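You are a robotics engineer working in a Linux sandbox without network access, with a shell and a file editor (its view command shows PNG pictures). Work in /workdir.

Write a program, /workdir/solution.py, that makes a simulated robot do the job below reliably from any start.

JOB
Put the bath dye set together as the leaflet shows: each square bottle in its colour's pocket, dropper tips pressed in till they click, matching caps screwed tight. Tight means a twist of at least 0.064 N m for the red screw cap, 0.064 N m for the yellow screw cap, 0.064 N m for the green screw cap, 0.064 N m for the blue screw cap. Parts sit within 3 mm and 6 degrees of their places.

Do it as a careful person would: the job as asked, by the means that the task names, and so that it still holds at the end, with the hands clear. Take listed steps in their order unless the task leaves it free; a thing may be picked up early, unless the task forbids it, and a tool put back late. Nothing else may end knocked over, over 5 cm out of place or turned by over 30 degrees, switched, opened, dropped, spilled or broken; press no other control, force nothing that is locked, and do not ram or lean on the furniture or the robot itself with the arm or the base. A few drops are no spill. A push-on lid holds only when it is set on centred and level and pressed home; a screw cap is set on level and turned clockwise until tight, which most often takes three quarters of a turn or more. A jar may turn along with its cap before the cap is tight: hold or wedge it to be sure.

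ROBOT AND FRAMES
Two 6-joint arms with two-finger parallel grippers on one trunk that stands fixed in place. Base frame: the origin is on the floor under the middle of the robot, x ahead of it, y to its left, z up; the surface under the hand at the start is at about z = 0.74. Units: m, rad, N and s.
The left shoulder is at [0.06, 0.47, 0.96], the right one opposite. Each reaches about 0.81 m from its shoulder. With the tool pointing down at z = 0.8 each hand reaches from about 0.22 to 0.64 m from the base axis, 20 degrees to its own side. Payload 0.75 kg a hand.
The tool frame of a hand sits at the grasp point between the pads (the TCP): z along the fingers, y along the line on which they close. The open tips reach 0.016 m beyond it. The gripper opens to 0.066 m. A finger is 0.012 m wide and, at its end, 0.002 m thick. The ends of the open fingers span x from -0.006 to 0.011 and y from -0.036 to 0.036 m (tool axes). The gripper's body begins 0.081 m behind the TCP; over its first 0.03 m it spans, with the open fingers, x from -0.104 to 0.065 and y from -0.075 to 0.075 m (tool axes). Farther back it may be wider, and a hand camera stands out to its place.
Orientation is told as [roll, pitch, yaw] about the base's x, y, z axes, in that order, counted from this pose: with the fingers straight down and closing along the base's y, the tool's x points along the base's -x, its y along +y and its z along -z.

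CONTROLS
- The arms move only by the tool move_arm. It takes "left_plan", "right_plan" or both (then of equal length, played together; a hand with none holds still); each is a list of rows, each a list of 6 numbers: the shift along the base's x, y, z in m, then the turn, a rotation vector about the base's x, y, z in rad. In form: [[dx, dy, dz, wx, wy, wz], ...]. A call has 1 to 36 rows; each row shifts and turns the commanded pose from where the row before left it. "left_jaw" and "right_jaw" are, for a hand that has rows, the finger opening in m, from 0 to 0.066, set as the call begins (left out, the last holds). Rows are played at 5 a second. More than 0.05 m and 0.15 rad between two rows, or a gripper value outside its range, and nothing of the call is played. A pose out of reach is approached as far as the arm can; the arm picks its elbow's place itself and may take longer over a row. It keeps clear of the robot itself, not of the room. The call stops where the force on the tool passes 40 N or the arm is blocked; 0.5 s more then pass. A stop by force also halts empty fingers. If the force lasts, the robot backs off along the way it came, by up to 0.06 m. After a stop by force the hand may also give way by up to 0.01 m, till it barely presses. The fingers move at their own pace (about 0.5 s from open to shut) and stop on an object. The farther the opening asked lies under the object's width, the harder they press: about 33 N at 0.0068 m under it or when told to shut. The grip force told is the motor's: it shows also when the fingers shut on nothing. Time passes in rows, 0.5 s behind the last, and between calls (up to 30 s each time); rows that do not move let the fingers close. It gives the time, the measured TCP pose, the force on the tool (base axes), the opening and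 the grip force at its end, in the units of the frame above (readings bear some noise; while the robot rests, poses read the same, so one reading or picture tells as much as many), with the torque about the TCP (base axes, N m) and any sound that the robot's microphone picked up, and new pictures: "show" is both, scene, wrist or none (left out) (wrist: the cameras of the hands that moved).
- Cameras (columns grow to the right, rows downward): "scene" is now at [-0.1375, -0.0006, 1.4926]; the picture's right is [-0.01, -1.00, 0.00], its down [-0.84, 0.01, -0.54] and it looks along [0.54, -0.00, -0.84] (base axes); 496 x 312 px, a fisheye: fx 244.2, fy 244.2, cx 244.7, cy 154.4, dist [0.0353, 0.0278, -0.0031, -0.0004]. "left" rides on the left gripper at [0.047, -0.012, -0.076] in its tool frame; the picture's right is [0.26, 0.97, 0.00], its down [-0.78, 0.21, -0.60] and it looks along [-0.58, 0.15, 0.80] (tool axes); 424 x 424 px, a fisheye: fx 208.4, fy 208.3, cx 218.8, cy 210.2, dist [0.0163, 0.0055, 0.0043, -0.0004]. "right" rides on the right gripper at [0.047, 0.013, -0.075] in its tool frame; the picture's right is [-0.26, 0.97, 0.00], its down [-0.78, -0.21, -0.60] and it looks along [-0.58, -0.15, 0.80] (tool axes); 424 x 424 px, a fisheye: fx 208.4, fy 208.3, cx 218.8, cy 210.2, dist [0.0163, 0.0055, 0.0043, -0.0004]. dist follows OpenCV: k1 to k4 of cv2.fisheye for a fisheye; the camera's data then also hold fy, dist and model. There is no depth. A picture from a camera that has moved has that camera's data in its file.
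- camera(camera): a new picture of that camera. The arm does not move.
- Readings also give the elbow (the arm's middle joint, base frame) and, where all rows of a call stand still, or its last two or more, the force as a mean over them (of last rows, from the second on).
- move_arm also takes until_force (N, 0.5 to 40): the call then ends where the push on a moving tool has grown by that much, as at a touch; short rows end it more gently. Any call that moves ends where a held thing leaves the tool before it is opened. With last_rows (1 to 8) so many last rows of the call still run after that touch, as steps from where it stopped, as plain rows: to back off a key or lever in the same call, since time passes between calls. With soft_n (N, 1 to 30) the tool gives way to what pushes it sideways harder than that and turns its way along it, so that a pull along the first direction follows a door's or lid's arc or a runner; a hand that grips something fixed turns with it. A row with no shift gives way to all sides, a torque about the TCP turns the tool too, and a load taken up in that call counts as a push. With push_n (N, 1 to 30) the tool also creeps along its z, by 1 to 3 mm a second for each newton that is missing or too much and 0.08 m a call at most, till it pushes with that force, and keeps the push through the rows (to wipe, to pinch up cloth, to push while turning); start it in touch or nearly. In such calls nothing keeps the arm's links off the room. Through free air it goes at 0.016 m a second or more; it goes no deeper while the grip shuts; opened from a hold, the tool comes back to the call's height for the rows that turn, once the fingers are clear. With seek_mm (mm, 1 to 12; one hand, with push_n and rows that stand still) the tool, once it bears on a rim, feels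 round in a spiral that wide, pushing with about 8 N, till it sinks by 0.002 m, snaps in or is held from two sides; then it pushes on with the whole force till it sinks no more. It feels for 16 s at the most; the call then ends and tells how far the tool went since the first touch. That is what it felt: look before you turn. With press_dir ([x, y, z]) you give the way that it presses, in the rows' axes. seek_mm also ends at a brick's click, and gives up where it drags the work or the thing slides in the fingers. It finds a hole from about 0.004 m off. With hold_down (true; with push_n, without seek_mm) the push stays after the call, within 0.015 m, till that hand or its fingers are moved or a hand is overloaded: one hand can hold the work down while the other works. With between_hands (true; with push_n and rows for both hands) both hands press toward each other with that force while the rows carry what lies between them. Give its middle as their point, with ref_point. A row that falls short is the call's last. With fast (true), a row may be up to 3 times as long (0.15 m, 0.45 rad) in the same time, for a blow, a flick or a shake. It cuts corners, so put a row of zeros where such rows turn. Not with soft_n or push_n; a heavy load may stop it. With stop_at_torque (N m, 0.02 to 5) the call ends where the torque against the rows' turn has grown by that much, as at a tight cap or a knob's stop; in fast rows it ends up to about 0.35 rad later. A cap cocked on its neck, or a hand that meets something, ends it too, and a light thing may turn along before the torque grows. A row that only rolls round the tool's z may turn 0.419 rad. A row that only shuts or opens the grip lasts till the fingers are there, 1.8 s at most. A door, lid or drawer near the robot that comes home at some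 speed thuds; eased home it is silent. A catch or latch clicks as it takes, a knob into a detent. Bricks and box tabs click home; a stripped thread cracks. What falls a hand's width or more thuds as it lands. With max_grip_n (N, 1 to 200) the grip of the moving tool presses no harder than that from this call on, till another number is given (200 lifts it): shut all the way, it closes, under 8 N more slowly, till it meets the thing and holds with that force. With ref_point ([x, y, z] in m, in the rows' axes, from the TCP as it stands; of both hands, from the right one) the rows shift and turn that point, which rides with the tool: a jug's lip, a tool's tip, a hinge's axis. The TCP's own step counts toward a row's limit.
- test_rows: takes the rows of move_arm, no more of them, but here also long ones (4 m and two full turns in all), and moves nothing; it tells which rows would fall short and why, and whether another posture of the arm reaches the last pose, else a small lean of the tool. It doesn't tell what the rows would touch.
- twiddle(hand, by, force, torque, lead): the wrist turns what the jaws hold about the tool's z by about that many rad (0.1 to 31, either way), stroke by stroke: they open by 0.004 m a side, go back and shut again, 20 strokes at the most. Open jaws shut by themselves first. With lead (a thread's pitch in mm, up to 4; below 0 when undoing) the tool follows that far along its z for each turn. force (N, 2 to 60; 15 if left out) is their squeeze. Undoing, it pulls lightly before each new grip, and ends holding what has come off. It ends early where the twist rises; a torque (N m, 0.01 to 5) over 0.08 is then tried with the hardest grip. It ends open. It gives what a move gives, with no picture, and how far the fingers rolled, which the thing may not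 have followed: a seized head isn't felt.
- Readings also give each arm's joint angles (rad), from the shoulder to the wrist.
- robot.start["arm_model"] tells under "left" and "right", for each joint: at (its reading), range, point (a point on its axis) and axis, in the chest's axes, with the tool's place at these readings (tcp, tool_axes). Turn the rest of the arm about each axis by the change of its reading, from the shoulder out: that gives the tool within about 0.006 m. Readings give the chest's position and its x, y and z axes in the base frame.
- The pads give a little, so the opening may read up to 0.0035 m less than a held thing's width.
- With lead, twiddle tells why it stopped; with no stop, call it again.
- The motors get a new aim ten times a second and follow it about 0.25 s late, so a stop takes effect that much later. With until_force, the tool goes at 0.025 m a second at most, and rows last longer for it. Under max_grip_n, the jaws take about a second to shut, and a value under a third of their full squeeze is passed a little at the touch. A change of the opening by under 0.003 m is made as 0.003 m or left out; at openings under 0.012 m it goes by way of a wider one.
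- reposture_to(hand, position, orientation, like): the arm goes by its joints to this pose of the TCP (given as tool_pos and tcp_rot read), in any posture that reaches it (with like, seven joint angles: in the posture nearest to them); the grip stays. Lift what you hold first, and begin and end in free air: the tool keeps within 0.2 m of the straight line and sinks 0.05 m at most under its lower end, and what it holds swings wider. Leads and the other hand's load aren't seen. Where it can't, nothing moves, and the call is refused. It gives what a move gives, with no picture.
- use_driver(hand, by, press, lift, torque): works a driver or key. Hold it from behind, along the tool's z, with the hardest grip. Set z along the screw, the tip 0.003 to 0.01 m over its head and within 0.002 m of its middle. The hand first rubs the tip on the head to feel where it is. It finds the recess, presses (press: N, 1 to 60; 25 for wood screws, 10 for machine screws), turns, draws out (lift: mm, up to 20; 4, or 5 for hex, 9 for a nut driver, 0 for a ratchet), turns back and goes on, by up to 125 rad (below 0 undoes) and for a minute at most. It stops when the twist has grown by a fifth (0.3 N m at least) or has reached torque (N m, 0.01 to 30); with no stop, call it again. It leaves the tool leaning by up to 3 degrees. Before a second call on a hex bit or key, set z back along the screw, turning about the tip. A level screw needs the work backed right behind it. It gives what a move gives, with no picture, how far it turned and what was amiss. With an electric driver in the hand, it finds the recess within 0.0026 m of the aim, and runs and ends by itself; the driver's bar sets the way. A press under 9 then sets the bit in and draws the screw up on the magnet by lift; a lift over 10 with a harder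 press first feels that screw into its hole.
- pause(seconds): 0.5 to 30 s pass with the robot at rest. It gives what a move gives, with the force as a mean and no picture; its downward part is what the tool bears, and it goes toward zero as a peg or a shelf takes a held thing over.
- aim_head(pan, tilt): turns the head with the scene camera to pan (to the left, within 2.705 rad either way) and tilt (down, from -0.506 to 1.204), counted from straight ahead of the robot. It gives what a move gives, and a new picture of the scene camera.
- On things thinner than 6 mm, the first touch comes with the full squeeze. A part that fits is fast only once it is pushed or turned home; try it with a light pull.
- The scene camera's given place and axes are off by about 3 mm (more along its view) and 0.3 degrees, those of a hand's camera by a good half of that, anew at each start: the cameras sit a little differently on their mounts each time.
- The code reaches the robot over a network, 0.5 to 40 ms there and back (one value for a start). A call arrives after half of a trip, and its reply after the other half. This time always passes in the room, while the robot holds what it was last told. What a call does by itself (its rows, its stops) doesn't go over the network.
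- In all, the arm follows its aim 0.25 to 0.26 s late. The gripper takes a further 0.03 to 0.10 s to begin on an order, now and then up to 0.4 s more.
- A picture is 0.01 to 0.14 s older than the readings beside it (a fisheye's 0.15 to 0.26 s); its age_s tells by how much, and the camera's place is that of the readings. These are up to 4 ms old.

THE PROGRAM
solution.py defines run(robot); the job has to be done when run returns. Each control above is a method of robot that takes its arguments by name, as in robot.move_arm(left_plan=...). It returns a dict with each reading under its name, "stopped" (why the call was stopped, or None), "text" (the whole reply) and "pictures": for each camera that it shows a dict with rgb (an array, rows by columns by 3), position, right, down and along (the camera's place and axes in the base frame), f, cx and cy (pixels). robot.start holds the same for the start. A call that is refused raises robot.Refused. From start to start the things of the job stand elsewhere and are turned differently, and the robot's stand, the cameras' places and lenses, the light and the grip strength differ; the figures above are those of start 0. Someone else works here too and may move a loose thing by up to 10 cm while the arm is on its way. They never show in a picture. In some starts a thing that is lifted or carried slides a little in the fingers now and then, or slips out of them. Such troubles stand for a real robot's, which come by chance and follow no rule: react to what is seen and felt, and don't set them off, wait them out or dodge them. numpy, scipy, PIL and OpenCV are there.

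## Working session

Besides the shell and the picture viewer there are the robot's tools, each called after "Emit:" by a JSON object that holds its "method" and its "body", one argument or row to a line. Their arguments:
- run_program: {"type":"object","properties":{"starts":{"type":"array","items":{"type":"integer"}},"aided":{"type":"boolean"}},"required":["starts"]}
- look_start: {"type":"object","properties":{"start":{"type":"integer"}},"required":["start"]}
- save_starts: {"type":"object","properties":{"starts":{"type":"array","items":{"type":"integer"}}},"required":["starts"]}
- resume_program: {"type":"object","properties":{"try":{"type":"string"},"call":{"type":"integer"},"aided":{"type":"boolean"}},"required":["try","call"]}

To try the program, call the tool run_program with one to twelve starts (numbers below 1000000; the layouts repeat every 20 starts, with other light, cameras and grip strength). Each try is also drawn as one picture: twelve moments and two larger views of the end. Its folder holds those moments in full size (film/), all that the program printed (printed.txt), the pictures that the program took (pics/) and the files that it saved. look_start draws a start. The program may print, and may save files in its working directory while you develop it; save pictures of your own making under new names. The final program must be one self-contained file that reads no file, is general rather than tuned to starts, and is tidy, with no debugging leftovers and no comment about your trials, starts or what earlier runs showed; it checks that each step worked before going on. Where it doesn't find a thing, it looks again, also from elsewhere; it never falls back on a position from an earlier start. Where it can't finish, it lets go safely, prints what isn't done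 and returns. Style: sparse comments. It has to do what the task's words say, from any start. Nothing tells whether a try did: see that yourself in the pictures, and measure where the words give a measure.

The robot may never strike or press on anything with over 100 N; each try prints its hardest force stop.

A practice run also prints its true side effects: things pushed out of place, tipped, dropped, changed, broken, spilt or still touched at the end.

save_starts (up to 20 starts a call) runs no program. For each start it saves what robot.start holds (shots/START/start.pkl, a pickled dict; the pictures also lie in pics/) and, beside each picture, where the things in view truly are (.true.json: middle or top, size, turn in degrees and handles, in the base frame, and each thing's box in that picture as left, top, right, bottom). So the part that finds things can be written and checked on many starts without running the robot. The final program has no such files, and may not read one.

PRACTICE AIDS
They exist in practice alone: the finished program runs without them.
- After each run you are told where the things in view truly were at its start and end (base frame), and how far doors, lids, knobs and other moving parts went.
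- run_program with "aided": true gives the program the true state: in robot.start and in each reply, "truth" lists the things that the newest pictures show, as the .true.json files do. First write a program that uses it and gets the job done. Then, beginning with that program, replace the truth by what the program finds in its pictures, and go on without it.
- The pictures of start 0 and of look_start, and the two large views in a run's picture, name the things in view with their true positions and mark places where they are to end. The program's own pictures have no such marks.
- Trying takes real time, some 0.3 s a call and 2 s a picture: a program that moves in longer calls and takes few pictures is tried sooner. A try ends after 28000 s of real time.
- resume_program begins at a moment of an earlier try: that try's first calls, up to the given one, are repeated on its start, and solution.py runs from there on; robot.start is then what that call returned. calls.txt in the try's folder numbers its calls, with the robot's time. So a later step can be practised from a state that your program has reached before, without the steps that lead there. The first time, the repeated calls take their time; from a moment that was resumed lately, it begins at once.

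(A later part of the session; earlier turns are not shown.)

View /workdir/view/a.png

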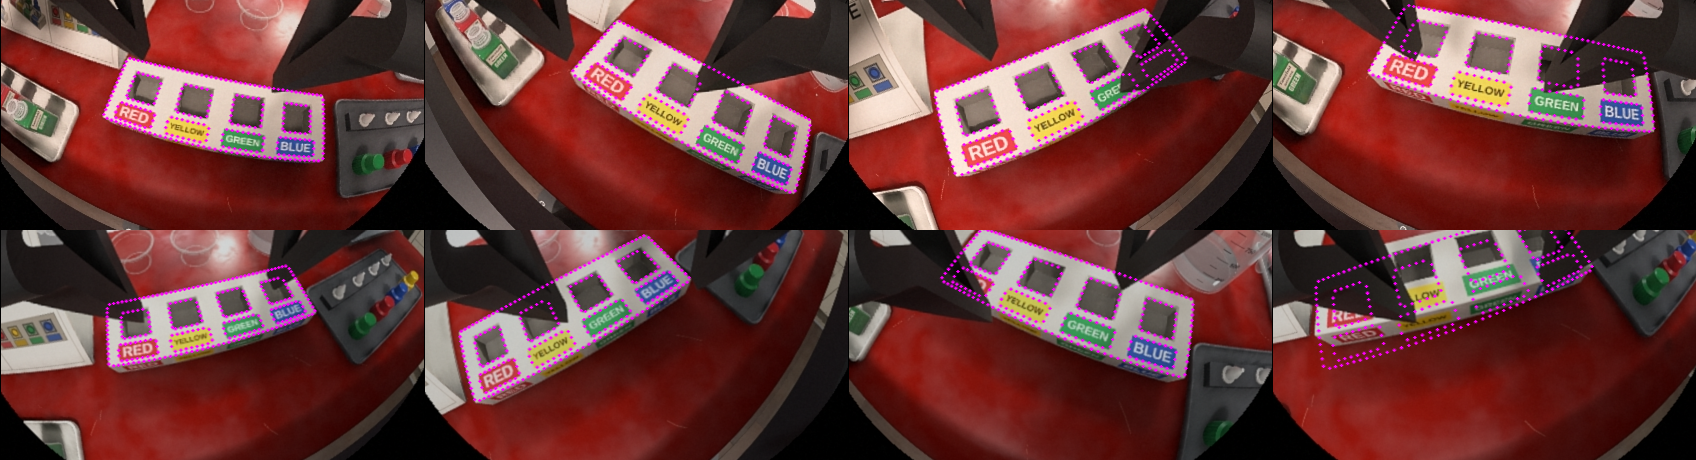

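View /workdir/view/b.png

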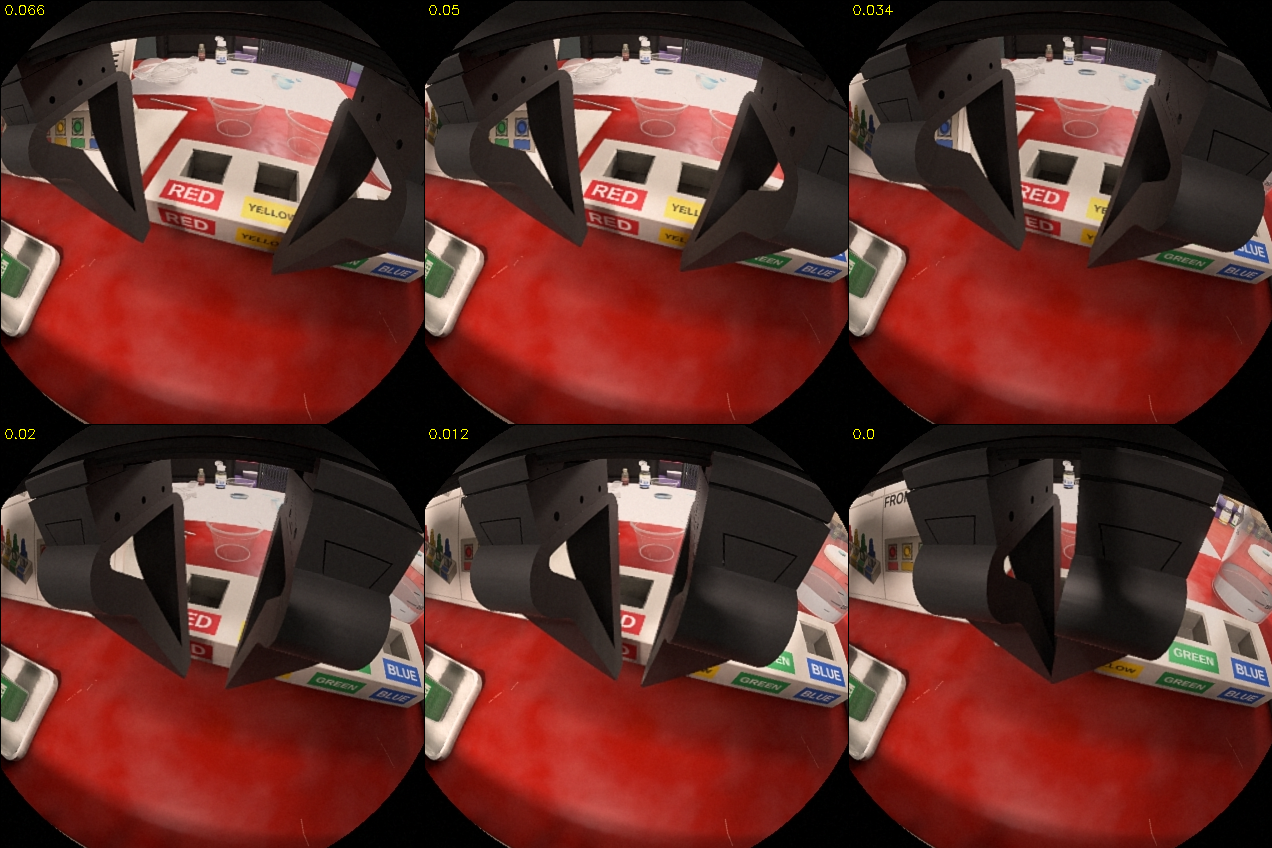

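```bash
cd /workdir && ls -la . src tools runs && cat src/a_geom.py src/b_edges.py
```

```text
.:
total 64
drwxr-xr-x 10 agent agent  4096 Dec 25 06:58 .
drwxr-xr-x 22 root  root   4096 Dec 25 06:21 ..
drwxr-xr-x  2 agent agent  4096 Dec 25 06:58 __pycache__
drwxr-xr-x  2 agent agent  4096 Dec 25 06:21 pics
drwxr-xr-x  7 agent agent  4096 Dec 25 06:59 runs
drwxr-xr-x 22 agent agent  4096 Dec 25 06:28 shots
-rw-r--r--  1 agent agent 23271 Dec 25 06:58 solution.py
drwxr-xr-x  2 agent agent  4096 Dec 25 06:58 src
drwxr-xr-x  3 agent agent  4096 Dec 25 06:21 start0
drwxr-xr-x  2 agent agent  4096 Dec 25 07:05 tools
drwxr-xr-x  2 agent agent  4096 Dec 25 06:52 view

runs:
total 28
drwxr-xr-x  7 agent agent 4096 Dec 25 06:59 .
drwxr-xr-x 10 agent agent 4096 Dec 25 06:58 ..
drwxr-xr-x  3 agent agent 4096 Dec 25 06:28 002_start1
drwxr-xr-x  4 agent agent 4096 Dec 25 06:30 003_start0
drwxr-xr-x  4 agent agent 4096 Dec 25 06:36 004_start3
drwxr-xr-x  4 agent agent 4096 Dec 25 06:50 005_start10
drwxr-xr-x  4 agent agent 4096 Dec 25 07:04 006_start2

src:
total 36
drwxr-xr-x  2 agent agent 4096 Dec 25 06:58 .
drwxr-xr-x 10 agent agent 4096 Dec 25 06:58 ..
-rw-r--r--  1 agent agent 3736 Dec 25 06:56 a_geom.py
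-rw-r--r--  1 agent agent 5006 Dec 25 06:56 b_edges.py
-rw-r--r--  1 agent agent 2343 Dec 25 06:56 c_stand.py
-rw-r--r--  1 agent agent 8343 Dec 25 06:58 d_arm.py

tools:
total 88
drwxr-xr-x  2 agent agent 4096 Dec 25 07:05 .
drwxr-xr-x 10 agent agent 4096 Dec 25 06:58 ..
-rw-r--r--  1 agent agent  794 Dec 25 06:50 a1.py
-rw-r--r--  1 agent agent 1056 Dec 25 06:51 a2.py
-rw-r--r--  1 agent agent 2945 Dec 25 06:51 a3.py
-rw-r--r--  1 agent agent 1307 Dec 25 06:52 a4.py
-rw-r--r--  1 agent agent 1281 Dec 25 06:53 a5.py
-rw-r--r--  1 agent agent 1692 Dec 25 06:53 a6.py
-rw-r--r--  1 agent agent 1597 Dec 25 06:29 base.py
-rw-r--r--  1 agent agent 1895 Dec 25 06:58 dev.py
-rw-r--r--  1 agent agent 1104 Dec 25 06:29 e1.py
-rw-r--r--  1 agent agent 1408 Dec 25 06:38 e2.py
-rw-r--r--  1 agent agent 1708 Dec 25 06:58 e3.py
-rw-r--r--  1 agent agent 1070 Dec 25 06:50 kin.py
-rw-r--r--  1 agent agent  600 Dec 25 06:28 lay.py
-rwxr-xr-x  1 agent agent  110 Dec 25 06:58 mk.sh
-rw-r--r--  1 agent agent  659 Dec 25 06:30 mont.py
-rw-r--r--  1 agent agent 1160 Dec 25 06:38 reach.py
-rw-r--r--  1 agent agent  529 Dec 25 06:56 t1.py
-rw-r--r--  1 agent agent  622 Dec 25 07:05 t2.py
-rw-r--r--  1 agent agent 2668 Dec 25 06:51 vis.py
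-rw-r--r--  1 agent agent 2135 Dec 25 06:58 xlib.py
"""Assembles the bath dye set: bottles into their pockets, dropper tips pressed in, caps screwed on."""
import cv2
import numpy as np
from scipy.spatial.transform import Rotation

UP = np.array([0.0, 0.0, 1.0])
DOWNWARD = np.diag([-1.0, 1.0, -1.0])
TABLE = 0.74


def turn(w):
    return cv2.Rodrigues(np.asarray(w, float))[0]


def turn_of(R):
    return Rotation.from_matrix(R).as_rotvec()


def yawed(angle):
    return turn([0.0, 0.0, angle])


def yaw_of(R):
    return float(np.arctan2(R[1, 0], R[0, 0]))


def wrap(angle, period=2 * np.pi):
    return (angle + period / 2) % period - period / 2


def norm(v):
    return float(np.linalg.norm(v))


def unit(v):
    return v / (np.linalg.norm(v, axis=-1, keepdims=True) + 1e-12)


class Pose:
    def __init__(self, p, R=None):
        self.p = np.array(p, float)
        self.R = np.eye(3) if R is None else np.array(R, float)

    def __call__(self, points):
        return np.asarray(points, float) @ self.R.T + self.p

    def __matmul__(self, other):
        return Pose(self(other.p), self.R @ other.R)

    def inv(self):
        return Pose(-self.R.T @ self.p, self.R.T)

    def moved(self, shift, spin=(0, 0, 0)):
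        return Pose(self.p + shift, turn(spin) @ self.R)

    def to(self, other):
        return np.r_[other.p - self.p, turn_of(other.R @ self.R.T)]

    def raised(self, height):
        return Pose(self.p + height * UP, self.R)


def squared_up(M):
    u, _, v = np.linalg.svd(np.asarray(M, float))
    return u @ v


class View:
    """A fisheye picture and the pose of its camera."""

    def __init__(self, picture):
        self.rgb = np.asarray(picture["rgb"], np.float32)
        self.f = np.array([picture["f"], picture.get("fy", picture["f"])])
        self.centre = np.array([picture["cx"], picture["cy"]])
        self.k = np.asarray(picture.get("dist", np.zeros(4)), float)
        axes = np.array([picture["right"], picture["down"], picture["along"]]).T
        self.cam = Pose(picture["position"], squared_up(axes))
        self.free = np.ones(self.rgb.shape[:2], np.float32)
        self.tool = None

    def bend(self, t):
        s = t * t
        return t * (1 + s * (self.k[0] + s * (self.k[1] + s * (self.k[2] + s * self.k[3]))))

    def project(self, points):
        c = (np.asarray(points) - self.cam.p) @ self.cam.R
        r = np.hypot(c[..., 0], c[..., 1]) + 1e-12
        angle = np.minimum(np.arctan2(r, c[..., 2]), 1.6)
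        return c[..., :2] * (self.bend(angle) / r)[..., None] * self.f + self.centre

    def rays(self, pixels):
        m = (np.asarray(pixels, float) - self.centre) / self.f
        d = np.hypot(m[..., 0], m[..., 1]) + 1e-12
        grid = np.linspace(0, 1.6, 400)
        t = np.interp(d, self.bend(grid), grid)
        return np.concatenate([m * (np.sin(t) / d)[..., None], np.cos(t)[..., None]], -1) @ self.cam.R.T

    def on_level(self, pixels, z):
        r = self.rays(pixels)
        return self.cam.p + r * ((z - self.cam.p[2]) / r[..., 2])[..., None]

    def read(self, pixels, image=None):
        q = np.asarray(pixels, np.float32)
        image = self.rgb if image is None else image
        grid = q.reshape(1, -1, 2) if q.ndim != 3 else q
        out = cv2.remap(image, grid[..., 0], grid[..., 1], cv2.INTER_LINEAR)
        return out.reshape(q.shape[:-1] + image.shape[2:])

    def sample(self, points, image=None):
        return self.read(self.project(points), image)


def level_grid(centre, half, step, yaw=0.0):
    """World points of a horizontal raster; columns run along the yawed x, rows along the yawed y."""
    x, y = np.meshgrid(*[np.arange(-round(h / step), round(h / step) + 1) * step for h in half])
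    return Pose(centre, yawed(yaw))(np.stack([x, y, 0 * x], -1))


class Edges:
    """Samples on a thing's edges: point, tangent, outward normal, and the colour step expected outward."""

    def __init__(self, point, tangent, normal, step, group=0):
        self.point, self.tangent, self.normal = point, tangent, normal
        self.step = np.broadcast_to(np.asarray(step, float), point.shape).copy()
        self.group = np.broadcast_to(group, len(point)).copy()

    def fields(self):
        return self.point, self.tangent, self.normal, self.step, self.group

    def __add__(self, other):
        return Edges(*[np.concatenate(pair) for pair in zip(self.fields(), other.fields())])

    def __getitem__(self, keep):
        return Edges(*[f[keep] for f in self.fields()])

    def __len__(self):
        return len(self.point)


def joined(parts):
    return sum(parts[1:], parts[0])


def line(a, b, normal, step, group=0, spacing=0.003):
    a, b = np.array(a, float), np.array(b, float)
    t = np.linspace(0, 1, max(2, int(norm(b - a) / spacing) + 1))[:, None]
    ones = np.ones_like(t)
    return Edges(a + t * (b - a), ones * unit(b - a), ones * np.array(normal, float), step, group)


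def rectangle(centre, size, step, group=0, spacing=0.003, trim=0.003):
    sides = []
    for axis in (0, 1):
        along = np.eye(3)[1 - axis] * (size[1 - axis] / 2 - trim)
        for normal in (np.eye(3)[axis], -np.eye(3)[axis]):
            middle = np.array(centre) + normal * size[axis] / 2
            sides.append(line(middle - along, middle + along, normal, step, group, spacing))
    return joined(sides)


def circle(radius, z, step, group=0, count=48):
    a = np.arange(count) * 2 * np.pi / count
    normal = np.stack([np.cos(a), np.sin(a), 0 * a], 1)
    return Edges(normal * radius + z * UP, np.cross(UP, normal), normal, step, group)


def find_edges(view, edges, pose, reach):
    """Looks across each projected sample for the expected step; gives its pixel, direction and strength."""
    at = view.project(pose(edges.point))
    along = unit(view.project(pose(edges.point + 1e-4 * edges.tangent)) - at)
    across = along[:, ::-1] * [-1, 1]
    outward = view.project(pose(edges.point + 1e-4 * edges.normal)) - at
    across *= np.sign((outward * across).sum(1))[:, None]
    s = np.arange(-reach - 1, reach + 1.01, 0.5)
    track = at[:, None] + across[:, None] * s[:, None]
    profile = sum(view.read(track + k * along[:, None]) for k in (-1, 0, 1)) / 3
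    change = (profile[:, 3:] - profile[:, :-3]) / 1.5
    slope = (change * edges.step[:, None]).sum(2)
    unsigned = ~edges.step.any(1)
    slope[unsigned] = np.linalg.norm(change[unsigned], axis=2) / np.sqrt(3)
    s = (s[3:] + s[:-3]) / 2
    k = np.argmax((slope * np.exp(-0.5 * (s / (reach + 0.5)) ** 2))[:, 1:-1], 1) + 1
    i = np.arange(len(at))
    a, b, c = slope[i, k - 1], slope[i, k], slope[i, k + 1]
    offset = s[k] + 0.25 * np.clip((a - c) / np.minimum(a - 2 * b + c, -1e-6), -2, 2)
    found = at + across * offset[:, None]
    seen = np.minimum(view.read(at, view.free), view.read(found, view.free)) > 0.9
    return found, across, np.where((b >= a) & (b >= c), b, 0) * seen, seen


class Fit:
    def __init__(self, pose, info, hits, seen):
        self.pose, self.info, self.hits, self.seen = pose, info, hits, seen
        self.share = hits / max(seen, 1)


def fit_edges(view, model, pose, sigma, reaches=(6, 4, 3, 2, 2), floor=5.0, prior=None):
    """Refines a pose so that the edges of model(pose) meet the picture's.

    sigma holds the prior's spread: shifts along, then turns about, the thing's own axes.
    Each group of edges may lie a little outward or inward, as blur and glare make it.
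    """
    prior = prior or pose
    weight = 1 / np.asarray(sigma, float) ** 2
    bias = np.zeros(4)
    for reach in reaches:
        edges = model(pose)
        if len(edges) < 6:
            return Fit(pose, np.zeros((6, 6)), 0, 0)
        found, across, strength, seen = find_edges(view, edges, pose, reach)
        use = strength > floor
        point, found, across = edges.point[use], found[use], across[use]
        groups = np.eye(4)[edges.group[use]]
        scale = max(0.45, reach / 4)
        for _ in range(3):
            def miss(x):
                return ((view.project((pose @ Pose(x[:3], turn(x[3:])))(point)) - found) * across).sum(1)
            r = miss(np.zeros(6))
            J = np.column_stack([(miss(1e-5 * e) - r) / 1e-5 for e in np.eye(6)] + [groups])
            r = r + groups @ bias
            w = 1 / (1 + (r / scale) ** 2) ** 2 / (2 * scale) ** 2
            away = prior.inv() @ pose
            H = J.T @ (J * w[:, None]) + np.diag(np.r_[weight, np.full(4, 1 / 0.25 ** 2)])
            g = J.T @ (w * r) + np.r_[weight * np.r_[away.p, turn_of(away.R)], bias / 0.25 ** 2]
            x = -np.linalg.solve(H, g)
            pose, bias = pose @ Pose(x[:3], turn(x[3:6])), bias + x[6:]
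    info = np.linalg.inv(np.linalg.inv(H)[:6, :6]) - np.diag(weight)
    return Fit(pose, info, int((np.abs(r) < 0.8).sum()), int(seen.sum()))
```

```bash
cd /workdir && cat src/c_stand.py src/d_arm.py
```

```text
COLOURS = ("red", "yellow", "green", "blue")
STAND_TOP = TABLE + 0.034
POCKET_PITCH = 0.062
POCKET_Y = 0.0075
LABEL_Y = -0.0277
LABEL_RGB = ((235, 70, 80), (240, 230, 90), (70, 195, 105), (60, 105, 215))
LABEL_STEP = ((0, 0.5, 0.5), (0, 0, 1), (1, 0, 0), (1, 0, 0))
GREY = np.full(3, 1 / 3)


def pocket_centre(k):
    return np.array([(k - 1.5) * POCKET_PITCH, POCKET_Y, 0.0])


def stand_edges():
    parts = [rectangle((0, 0, -0.0005), (0.2594, 0.0837), (0, -0.5, -0.5), 0)]
    for k in range(4):
        parts.append(rectangle(pocket_centre(k) - 0.001 * UP, (0.0354, 0.0354), GREY, 1))
        parts.append(rectangle(((k - 1.5) * POCKET_PITCH, LABEL_Y, 0.0003), (0.0457, 0.0198), LABEL_STEP[k], 2))
    return joined(parts)


def stand_template(step):
    g = level_grid((0, 0, 0), (0.13, 0.042), step / 3)
    image = np.full(g.shape, 235, np.float32)
    for k in range(4):
        dx = np.abs(g[..., 0] - (k - 1.5) * POCKET_PITCH)
        image[(dx < 0.0177) & (np.abs(g[..., 1] - POCKET_Y) < 0.0177)] = 125
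        image[(dx < 0.023) & (np.abs(g[..., 1] - LABEL_Y) < 0.01)] = LABEL_RGB[k]
    size = (2 * round(0.13 / step) + 1, 2 * round(0.042 / step) + 1)
    return cv2.GaussianBlur(cv2.resize(image, size, interpolation=cv2.INTER_AREA), (0, 0), 0.8)


def tints(rgb):
    """Brightness and two colour differences, little affected by the light's strength."""
    r, g, b = np.moveaxis(np.log(rgb + 25), -1, 0)
    return np.stack([0.7 * np.log(rgb.min(-1) + 25), r - g, 0.5 * (r + g) - b], -1).astype(np.float32)


def match_stand(view, centre, half, yaws, step=0.003):
    """The best match of the stand's top within a square about centre: (score, pose)."""
    template = tints(stand_template(step))
    best = (-1.0, None)
    for yaw in yaws:
        grid = level_grid((*centre[:2], STAND_TOP), (half + 0.13, half + 0.042), step, yaw)
        image = tints(cv2.GaussianBlur(view.sample(grid), (0, 0), 0.6))
        free = view.sample(grid, view.free) > 0.5
        if free.sum() < template.size / 6:
            continue
        image[~free] = image[free].mean(0)
        _, score, _, (col, row) = cv2.minMaxLoc(cv2.matchTemplate(image, template, cv2.TM_CCOEFF_NORMED))
        if score > best[0]:
            best = (score, Pose(grid[row + template.shape[0] // 2, col + template.shape[1] // 2], yawed(yaw)))
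    return best


JOINTS = [0, 1, 3, 4, 5, 6]
OPEN = 0.066
STILL = [0.0] * 6


class Chain:
    """Kinematics of one arm, from the robot's arm model."""

    def __init__(self, model, chest):
        self.rest = np.array(model["at"])[JOINTS]
        self.limits = np.array(model["range"])[JOINTS]
        self.points = chest(np.array(model["point"])[JOINTS])
        self.axes = unit(np.array(model["axis"])[JOINTS] @ chest.R.T)
        self.tool = chest @ Pose(model["tcp"], squared_up(np.array(model["tool_axes"]).T))
        self.shoulder = self.points[1]

    def solve(self, q):
        link, axes, points = Pose((0, 0, 0)), [], []
        for axis, point, angle in zip(self.axes, self.points, q - self.rest):
            axes.append(link.R @ axis)
            points.append(link(point))
            R = turn(axis * angle)
            link = link @ Pose(point - R @ point, R)
        tool = link @ self.tool
        return tool, np.vstack([np.cross(axes, tool.p - np.array(points)).T, np.array(axes).T])

    def forward(self, q):
        return self.solve(q)[0]

    def inverse(self, pose, q):
        q = np.array(q, float)
        for _ in range(40):
            tool, J = self.solve(q)
            miss = tool.to(pose)
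            if np.abs(miss).max() < 1e-6:
                break
            step = np.linalg.solve(J.T @ J + 1e-7 * np.eye(6), J.T @ miss)
            q += step * min(1.0, 0.25 / np.abs(step).max())
            q[2] = max(q[2], 0.26)
        return q


class Arm:
    """One arm, commanded in true poses: it allows for the joints' offsets and for their friction.

    A moving joint rests at aim + sag - play * direction; sag and play are learnt from each move.
    """

    def __init__(self, robot, side):
        self.robot, self.side = robot, side
        self.sign = 1 if side == "left" else -1
        start = robot.start
        chest = Pose(start["chest position"], squared_up(np.array(start["chest axes"]).T))
        self.chain = Chain(start["arm_model"][side], chest)
        self.offsets = np.zeros(6)
        self.mount = Pose((0, 0, 0))
        self.slack = np.column_stack([np.zeros(6), [0.004, 0.022, 0.010, 0.004, 0.005, 0.004]])
        self.slack_cov = np.array([np.diag([0.01 ** 2, (0.25 * play) ** 2]) for play in self.slack[:, 1]])
        self.take(start)
        self.aim, self.aim_q = self.read_pose, self.q.copy()

    def take(self, reply):
        self.reply = reply
        R = Rotation.from_euler("xyz", reply[self.side + "_tcp_rot"]).as_matrix() @ DOWNWARD
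        self.read_pose = Pose(reply[self.side + "_tool_pos"], R)
        self.q = self.chain.inverse(self.read_pose, np.array(reply[self.side + "_joint angles"])[JOINTS])
        self.gap = reply[self.side + "_finger_gap"]
        self.force = np.array(reply[self.side + "_force"])

    @property
    def pose(self):
        return self.chain.forward(self.q + self.offsets)

    def joints_for(self, pose, near=None):
        return self.chain.inverse(pose, (self.q if near is None else near) + self.offsets) - self.offsets

    def distance(self, point):
        return norm((point - self.chain.shoulder)[:2])

    def learn(self, before, direction):
        travel = np.abs(self.q - before).max()
        for j in range(6):
            self.slack_cov[j, 0, 0] += 0.001 ** 2 + (0.03 * travel) ** 2
            if direction[j]:
                h = np.array([1.0, -direction[j]])
                spread = self.slack_cov[j] @ h
                gain = spread / (h @ spread + 0.0015 ** 2 + (0.03 * travel) ** 2)
                self.slack[j] += gain * (self.q[j] - self.aim_q[j] - h @ self.slack[j])
                self.slack_cov[j] -= np.outer(gain, spread)

    def send(self, aims, jaw=None, still=0, **options):
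        """Plays the joint aims as rows, split where they are too long for one."""
        rows = []
        for q in aims:
            aim = self.chain.forward(q)
            step = self.aim.to(aim)
            count = int(max(norm(step[:3]) / 0.048, norm(step[3:]) / 0.145)) + 1
            rows += [(step / count).tolist()] * count
            self.aim, self.aim_q = aim, q
        rows = (rows + [STILL] * still) or [STILL]
        if jaw is not None:
            options[self.side + "_jaw"] = float(np.clip(jaw, 0, OPEN))
        show = options.pop("show", None)
        for i in range(0, len(rows), 36):
            if show and i + 36 >= len(rows):
                options["show"] = show
            self.take(self.robot.move_arm(**{self.side + "_plan": rows[i:i + 36]}, **options))
            if self.reply["stopped"] or "out of reach" in self.reply["text"]:
                self.lose_aim()
                return False
        return True

    def lose_aim(self):
        self.aim, self.aim_q = self.read_pose, self.q.copy()
        self.slack[:, 0] = 0
        self.slack_cov[:, 0, 0] = 0.015 ** 2

    def follow(self, poses, learn=True, **options):
        sag, play = self.slack.T
        q, aim, aims, direction = self.q, self.aim_q, [], np.zeros(6)
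        for pose in poses:
            goal = self.joints_for(pose, q)
            moving = np.abs(goal - q) > 0.0006
            direction = np.where(moving, np.sign(goal - q), direction)
            taut = np.where(moving, q - sag + play * direction, aim)
            if not aims and np.abs(taut - aim).max() > 0.01 and np.abs(goal - q).max() > 0.01:
                aims.append(taut)
            aim = np.where(moving, goal - sag + play * direction, aim)
            q = np.where(moving, goal, q)
            aims.append(aim)
        before = self.q
        done = self.send(aims, **options)
        if done and learn:
            self.learn(before, direction)
        return done

    def move(self, *goals, step=0.03, **options):
        """Goes along straight lines through the goals, by at most step a row."""
        poses, here = [], self.pose
        for goal in goals:
            way = here.to(goal)
            count = int(max(norm(way[:3]) / step, norm(way[3:]) / 0.13)) + 1
            poses += [here.moved(way[:3] * i / count, way[3:] * i / count) for i in range(1, count + 1)]
            here = goal
        return self.follow(poses, **options)

    def settle(self, goal, within=0.0006, tries=6, **options):
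        for _ in range(tries):
            miss = self.pose.to(goal)
            if norm(miss[:2]) < within and abs(miss[2]) < 2 * within and norm(miss[3:]) < 0.012:
                return True
            if not self.move(goal, step=0.006, **options):
                return False
        return False

    def look(self):
        reply = self.robot.camera(camera=self.side)
        view = View(reply["pictures"][self.side])
        view.q, view.gap = self.q.copy(), self.gap
        view.in_tool = self.read_pose.inv() @ view.cam
        return self.place(view)

    def place(self, view):
        view.tool = self.chain.forward(view.q + self.offsets)
        view.cam = view.tool @ self.mount @ view.in_tool
        return view

    def calibrate(self, sightings, stand):
        """Finds the joint offsets that make all sightings of the level stand agree; gives the stand's pose."""
        spread = np.r_[0.015, 0.015, 0.015, 0.06, 0.06, 0.06, np.full(3, 0.0015), np.full(3, 0.003), 0.006, 0.006, 0.002, 0.012]
        whiten = [np.linalg.cholesky(np.linalg.inv(np.linalg.inv(info + np.eye(6)) + np.diag([3e-4] * 3 + [4e-3] * 3) ** 2)).T
                  for _, _, info in sightings]

        def unpack(x):
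            return x[:6], Pose(x[6:9], turn(x[9:12])), stand.moved(x[12:15], x[15] * UP)

        def miss(x):
            offsets, mount, place = unpack(x)
            out = [x / spread]
            for (view, seen, _), w in zip(sightings, whiten):
                d = place.inv() @ self.chain.forward(view.q + offsets) @ mount @ view.in_tool @ seen
                out.append(w @ np.r_[d.p, turn_of(d.R)])
            return np.concatenate(out)

        x = np.zeros(16)
        for _ in range(4):
            r = miss(x)
            J = np.column_stack([(miss(x + 1e-6 * e) - r) / 1e-6 for e in np.eye(16)])
            x -= np.linalg.lstsq(J, r, rcond=None)[0]
        self.offsets, self.mount, place = unpack(x)
        self.residual = miss(x)[16:].reshape(-1, 6)
        return place


def hand(point, yaw=0.0):
    """The tool at point with its fingers straight down."""
    return Pose(point, yawed(yaw) @ DOWNWARD)
```

```bash
cd /workdir && cat tools/xlib.py tools/dev.py tools/mk.sh tools/mont.py tools/reach.py; ls tools; cat tools/e$(ls tools | grep -E '^e[0-9]+\.py' | sed 's/e//;s/.py//' | sort -n | tail -1).py
```

```text
import pickle
np.set_printoptions(suppress=True,linewidth=220,precision=2)
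def truth(st,name): return [t for t in st['truth'] if t['name']==name]
VIEWS=[]
def keep(v,tag=''):
    VIEWS.append((tag,v)); return v
def dump(extra=None):
    out=[]
    for tag,v in VIEWS:
        d=dict(v.__dict__); d['rgb']=v.rgb.astype(np.uint8); d.pop('free')
        for k in list(d):
            if isinstance(d[k],Pose): d[k]=('pose',d[k].p,d[k].R)
        out.append((tag,d))
    pickle.dump((out,extra),open('views.pkl','wb'))
def rep(a,goal=None,tag=''):
    l=a.reply; s=f"{l['time_s']:.1f} {a.side} {tag} p {a.pose.p*1e3}"
    if goal is not None: m=goal.to(a.pose); s+=f" err {m[:3]*1e3} {np.degrees(m[3:])}"
    s+=f" F {a.force} M {l[a.side+'_moment']} gap {a.gap*1e3:.1f} g {l[a.side+'_grasp_force']}"
    ex=[ln for ln in l['text'].split('\n') if not ln.startswith(('time_s','left_','right_','chest','head','left joints','right joints'))]
    print(s,*ex)
def quick_cal(a,stand):
    E_=stand_edges(); S=[]
    c=stand.p.copy(); d=(c-a.chain.shoulder)[:2]
    if norm(d)>0.55: c[:2]=a.chain.shoulder[:2]+unit(d)*0.55
    cur=stand
    for dx,dy,z,yaw in ((0,0,.93,0),(-.03,.04,.88,0.35),(0,0,.88,-.7),(-0.02,0.0,.85,0)):
        g=hand([c[0]+dx,c[1]+dy*a.sign,z],yaw*a.sign); a.move(g); a.settle(g,0.003,1)
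        v=keep(a.look(),'cal'); P=cur
        if not S:
            sc,P=match_stand(v,cur.p,0.05,yaw_of(cur.R)+np.radians(np.arange(-9,10,3))); print('match',sc)
        f=fit_edges(v,lambda p:E_,P,[.02,.02,.02,.1,.1,.1],(10,8,6,4,3,2,2))
        S.append((v,v.cam.inv()@f.pose,f.info)); d=cur.to(f.pose)
        cur=a.calibrate(S,stand)
        print('fit',f.hits,f.seen,d[:3]*1e3,np.degrees(d[3:]),'offs',np.degrees(a.offsets),a.mount.p*1e3,'stand',cur.p*1e3,np.degrees(yaw_of(cur.R)),'res',np.abs(a.residual).max(1))
    return cur
def scene_stand(robot):
    v=View(robot.start['pictures']['scene']); E_=stand_edges()
    sc,P=match_stand(v,(.4,0.05),0.3,np.radians(np.arange(-180,180,6)))
    f=fit_edges(v,lambda p:E_,P,[.01,.01,.003,.01,.01,.1],(2,1.5,1))
    return Pose([*f.pose.p[:2],STAND_TOP],yawed(yaw_of(f.pose.R)))
import sys,glob,json,pickle,time,os
exec(''.join(open(f).read() for f in sorted(glob.glob('/workdir/src/[a-y]_*.py'))))
np.set_printoptions(suppress=True,linewidth=220,precision=2)
def start(s): return pickle.load(open(f'/workdir/shots/{s}/start.pkl','rb'))
def things(s):
    T={}
    for c in ['scene','left','right']:
        for t in json.load(open(f'/workdir/shots/{s}/pics/000_{c}.true.json'))['things']: T[(t['name'],tuple(t['centre']))]=t
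    return list(T.values())
def named(T,n): return [t for t in T if t['name']==n]
def show(name,ims,cols=3):
    ims=[np.clip(i,0,255).astype(np.uint8) for i in ims]
    H=max(i.shape[0] for i in ims);W=max(i.shape[1] for i in ims)
    ims=[np.pad(i,((0,H-i.shape[0]),(0,W-i.shape[1]),(0,0))) for i in ims]
    while len(ims)%cols: ims.append(ims[0]*0)
    cv2.imwrite(f'/workdir/view/{name}.png',np.vstack([np.hstack(ims[i:i+cols]) for i in range(0,len(ims),cols)])[...,::-1])
def crop(view,P,half=60,sc=4,marks=(),text=''):
    c=np.round(view.project(P)).astype(int) if len(P)==3 else np.array(P)
    M=np.array([[-sc,0,(half+c[0])*sc],[0,-sc,(half+c[1])*sc]],float)
    im=np.clip(cv2.warpAffine(view.rgb,M,(2*half*sc,2*half*sc),flags=cv2.INTER_CUBIC),0,255).astype(np.uint8)
    for pts,col in marks:
        for q in (pts if pts.shape[1]==2 else view.project(pts))@M[:,:2].T+M[:,2]: cv2.circle(im,(int(round(q[0]*8)),int(round(q[1]*8))),8,col,-1,cv2.LINE_AA,3)
    cv2.putText(im,text,(4,14),0,0.45,(255,255,0),1)
    return im
def load_views(run):
    out,extra=pickle.load(open(glob.glob(f'/workdir/runs/{run}*/views.pkl')[0],'rb')); V=[]
    for tag,d in out:
        v=View.__new__(View); v.__dict__.update({k:(Pose(x[1],x[2]) if isinstance(x,tuple) and len(x)==3 and x[0]=='pose' else x) for k,x in d.items()})
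        v.rgb=v.rgb.astype(np.float32); v.free=np.ones(v.rgb.shape[:2],np.float32); v.tag=tag; V.append(v)
    return V,extra
#!/bin/bash
cd /workdir; cat src/[a-y]_*.py tools/xlib.py $1 > solution.py; python3 -m py_compile solution.py
import sys,cv2,numpy as np
# mont.py out cols scale [flip] files...
out,cols,sc=sys.argv[1],int(sys.argv[2]),float(sys.argv[3]); fs=sys.argv[4:]
ims=[]
for f in fs:
    im=cv2.imread(f)
    if im.shape[0]==im.shape[1]: im=im[::-1,::-1].copy()
    im=cv2.resize(im,None,fx=sc,fy=sc,interpolation=cv2.INTER_CUBIC)
    cv2.putText(im,f.split('/')[-1][:-4],(5,15),0,0.5,(0,255,255),1); ims.append(im)
H=max(i.shape[0] for i in ims);W=max(i.shape[1] for i in ims)
ims=[np.pad(i,((0,H-i.shape[0]),(0,W-i.shape[1]),(0,0))) for i in ims]
while len(ims)%cols: ims.append(ims[0]*0)
cv2.imwrite(out,np.vstack([np.hstack(ims[i:i+cols]) for i in range(0,len(ims),cols)]))
import json,numpy as np
SL=np.array([.06,.47]);SR=np.array([.06,-.47])
for s in range(20):
    T={}
    for c in ['scene','left','right']:
        for t in json.load(open(f'shots/{s}/pics/000_{c}.true.json'))['things']:
            T[(t['name'],tuple(t['centre']))]=t
    st=[t for t in T.values() if t['name']=='dye stand'][0]
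    a=np.radians(st['yaw']); ex=np.array([np.cos(a),np.sin(a)]); ey=np.array([-ex[1],ex[0]])
    P=[np.array(st['centre'][:2])+ex*k*0.06+ey*0.012 for k in (-1.5,-.5,.5,1.5)]
    d=lambda p,S:np.linalg.norm(np.array(p[:2])-S)
    caps={t['name'][:1]:t['centre'] for t in T.values() if 'screw' in t['name']}
    tips=[t['centre'] for t in T.values() if 'tip' in t['name']]
    bs=[t['centre'] for t in T.values() if 'stock' in t['name']]
    print(s,st['centre'][:2],'L',np.round([d(p,SL) for p in P],2),'R',np.round([d(p,SR) for p in P],2),'worst %.3f'%max(min(d(p,SL),d(p,SR)) for p in P),'capsL',np.round([d(caps[k],SL) for k in 'rygb'],2),'tipL %.2f'%min(d(p,SL) for p in tips),'capR %.2f %.2f'%(min(d(p,SR) for p in caps.values()),max(d(p,SR) for p in tips)),'botL %.2f %.2f'%(min(d(p,SL) for p in bs),max(d(p,SL) for p in bs)))
a1.py
a2.py
a3.py
a4.py
a5.py
a6.py
base.py
dev.py
e1.py
e2.py
e3.py
kin.py
lay.py
mk.sh
mont.py
reach.py
t1.py
t2.py
vis.py
xlib.py
def run(robot):
    stand=scene_stand(robot); rng=np.random.default_rng(1); D=[]
    for side in ('left','right'):
        a=Arm(robot,side); cur=quick_cal(a,stand)
        c=np.array([cur.p[0],0.06*a.sign,0.85])
        for i in range(8):
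            g=hand(c+rng.uniform(-1,1,3)*[.03,.03,.02]); a.move(g); E_=[a.pose.to(g)[:3]*1e3]
            for k in range(4): a.move(g,step=.006); E_.append(a.pose.to(g)[:3]*1e3)
            print(*E_,'play',a.slack[:,1]*1e3)
        g=hand(c); a.settle(g)
        for i in range(8):
            g=g.raised(-0.003); a.move(g); rep(a,g,'down')
        g=Pose(cur([0.0,0,0.04])+[-0.02,0.05*a.sign,0],yawed(0.0)@turn([0,-0.0,0])@DOWNWARD); a.move(g)
        for gap in (.066,.05,.034,.02,.012,0):
            a.send([],jaw=gap,still=3); keep(a.look(),'finger'); rep(a)
        g=hand([0.235,0.05*a.sign+0.02,0.83]); a.move(g.raised(0.03),g); g=g.raised(-0.06); a.move(g,step=.01);a.settle(g); rep(a,g)
        for i in range(10):
            g=g.raised(-0.002); a.move(g,learn=False); rep(a,g,'touch')
        q0=a.aim_q.copy(); J=a.chain.solve(a.q)[1]
        for F in (5,10,15,20,25,15,5,0):
            a.send([q0+J.T@[0,0,-F,0,0,0]/np.array([100,100,100,30,30,30])],still=2); rep(a,None,f'press {F}'); print('   dq',(a.aim_q-a.q)*1e3,'tau',J.T@np.r_[a.force,a.reply[side+'_moment']])
        g=a.pose.raised(0.02); a.move(g); a.settle(g); rep(a,g)
        print('until'); a.move(g.raised(-0.04),step=0.004,until_force=4); rep(a); keep(a.look(),'touch')
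        for i in range(6):
            a.take(robot.move_arm(**{side+'_plan':[[0,0,0.004,0,0,0]]})); rep(a)
        a.lose_aim()
        a.move(a.pose.raised(0.15),hand([0.25,0.35*a.sign,0.98]),jaw=OPEN)
    dump()
```

```bash
cd /workdir && ls runs/003_start0/pics runs/003_start0; ls view; cat shots/0/pics/000_scene.true.json | head -c 5000
```

```text
runs/003_start0:
calls.txt
film
film.png
log.pkl
pics
printed.txt
solution.py

runs/003_start0/pics:
000_left.json
000_left.png
000_right.json
000_right.png
000_scene.json
000_scene.png
001_left.json
001_left.png
002_left.json
002_left.png
003_left.json
003_left.png
004_left.json
004_left.png
006_left.json
006_left.png
007_left.json
007_left.png
009_left.json
009_left.png
011_left.json
011_left.png
013_right.json
013_right.png
014_right.json
014_right.png
016_right.json
016_right.png
018_right.json
018_right.png
019_right.json
019_right.png
019_scene.json
019_scene.png
a.png
b.png
c.png
fits.pkl
{"time_s": 0.0, "things": [{"name": "dye stand", "centre": [0.378, 0.127, 0.757], "size": [0.26, 0.084, 0.034], "yaw": -88.0, "tilt": 0, "foot_top_z": [0.74, 0.774], "box": [173, 132, 243, 158]}, {"name": "red stock bottle", "centre": [0.288, 0.435, 0.782], "size": [0.034, 0.034, 0.076], "yaw": -79.0, "tilt": 0, "foot_top_z": [0.744, 0.82], "box": [117, 156, 131, 172]}, {"name": "yellow stock bottle", "centre": [0.269, 0.565, 0.782], "size": [0.034, 0.034, 0.076], "yaw": -87.0, "tilt": 0, "foot_top_z": [0.744, 0.82], "box": [86, 160, 102, 175]}, {"name": "green stock bottle", "centre": [0.297, 0.369, 0.782], "size": [0.034, 0.034, 0.076], "yaw": -78.0, "tilt": 0, "foot_top_z": [0.744, 0.82], "box": [133, 154, 148, 170]}, {"name": "blue stock bottle", "centre": [0.278, 0.5, 0.782], "size": [0.034, 0.034, 0.076], "yaw": -84.0, "tilt":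 0, "foot_top_z": [0.744, 0.82], "box": [101, 158, 116, 174]}, {"name": "dropper tip", "centre": [0.311, -0.068, 0.764], "size": [0.02, 0.02, 0.032], "yaw": -88.0, "tilt": 0, "foot_top_z": [0.748, 0.779]}, {"name": "red screw cap", "centre": [0.25, -0.124, 0.764], "size": [0.028, 0.028, 0.041], "yaw": -88.0, "tilt": 0, "foot_top_z": [0.744, 0.785], "box": [274, 169, 284, 181]}, {"name": "dropper tip", "centre": [0.313, -0.124, 0.764], "size": [0.02, 0.02, 0.032], "yaw": -88.0, "tilt": 0, "foot_top_z": [0.748, 0.779]}, {"name": "yellow screw cap", "centre": [0.255, -0.244, 0.764], "size": [0.028, 0.028, 0.041], "yaw": -88.0, "tilt": 0, "foot_top_z": [0.744, 0.785], "box": [307, 168, 317, 179]}, {"name": "dropper tip", "centre": [0.315, -0.18, 0.764], "size": [0.02, 0.02, 0.032], "yaw": -88.0, "tilt": 0, "foot_top_z": [0.748, 0.779]}, {"name": "green screw cap", "centre": [0.247, -0.064, 0.764], "size": [0.028, 0.028, 0.041], "yaw": -88.0, "tilt": 0, "foot_top_z": [0.744, 0.785], "box": [257, 170, 266, 181]}, {"name": "dropper tip", "centre": [0.318, -0.236, 0.764], "size": [0.02, 0.02, 0.032], "yaw": -88.0, "tilt": 0, "foot_top_z": [0.748, 0.779]}, {"name": "blue screw cap", "centre": [0.252, -0.184, 0.764], "size": [0.028, 0.028, 0.041], "yaw": -88.0, "tilt": 0, "foot_top_z": [0.744, 0.785], "box": [291, 169, 301, 180]}, {"name": "cap tray", "centre": [0.279, -0.153, 0.748], "size": [0.26, 0.14, 0.016], "yaw": -88.0, "tilt": 0, "foot_top_z": [0.74, 0.756], "box": [248, 151, 325, 185]}, {"name": "measuring jug", "centre": [0.515, -0.075, 0.812], "size": [0.173, 0.12, 0.145], "yaw": -90.0, "tilt": 0, "foot_top_z": [0.74, 0.885], "handles": [[0.515, -0.155, 0.82]], "box": [240, 83, 286, 130]}, {"name": "spare cup", "centre": [0.515, 0.09, 0.763], "size": [0.069, 0.069, 0.047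], "yaw": -90.0, "tilt": 0, "foot_top_z": [0.74, 0.787]}]}
```

View /workdir/start0/pics/000_scene.png

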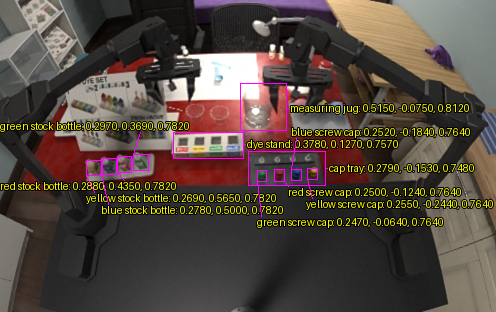

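```bash
cd /workdir && python3 tools/mont.py view/m1.png 3 1.25 runs/003_start0/pics/00[1-9]_left.png runs/003_start0/pics/011_left.png && python3 tools/mont.py view/m2.png 3 1.25 runs/003_start0/pics/01[3-9]_right.png
```

```text
(no output)
```

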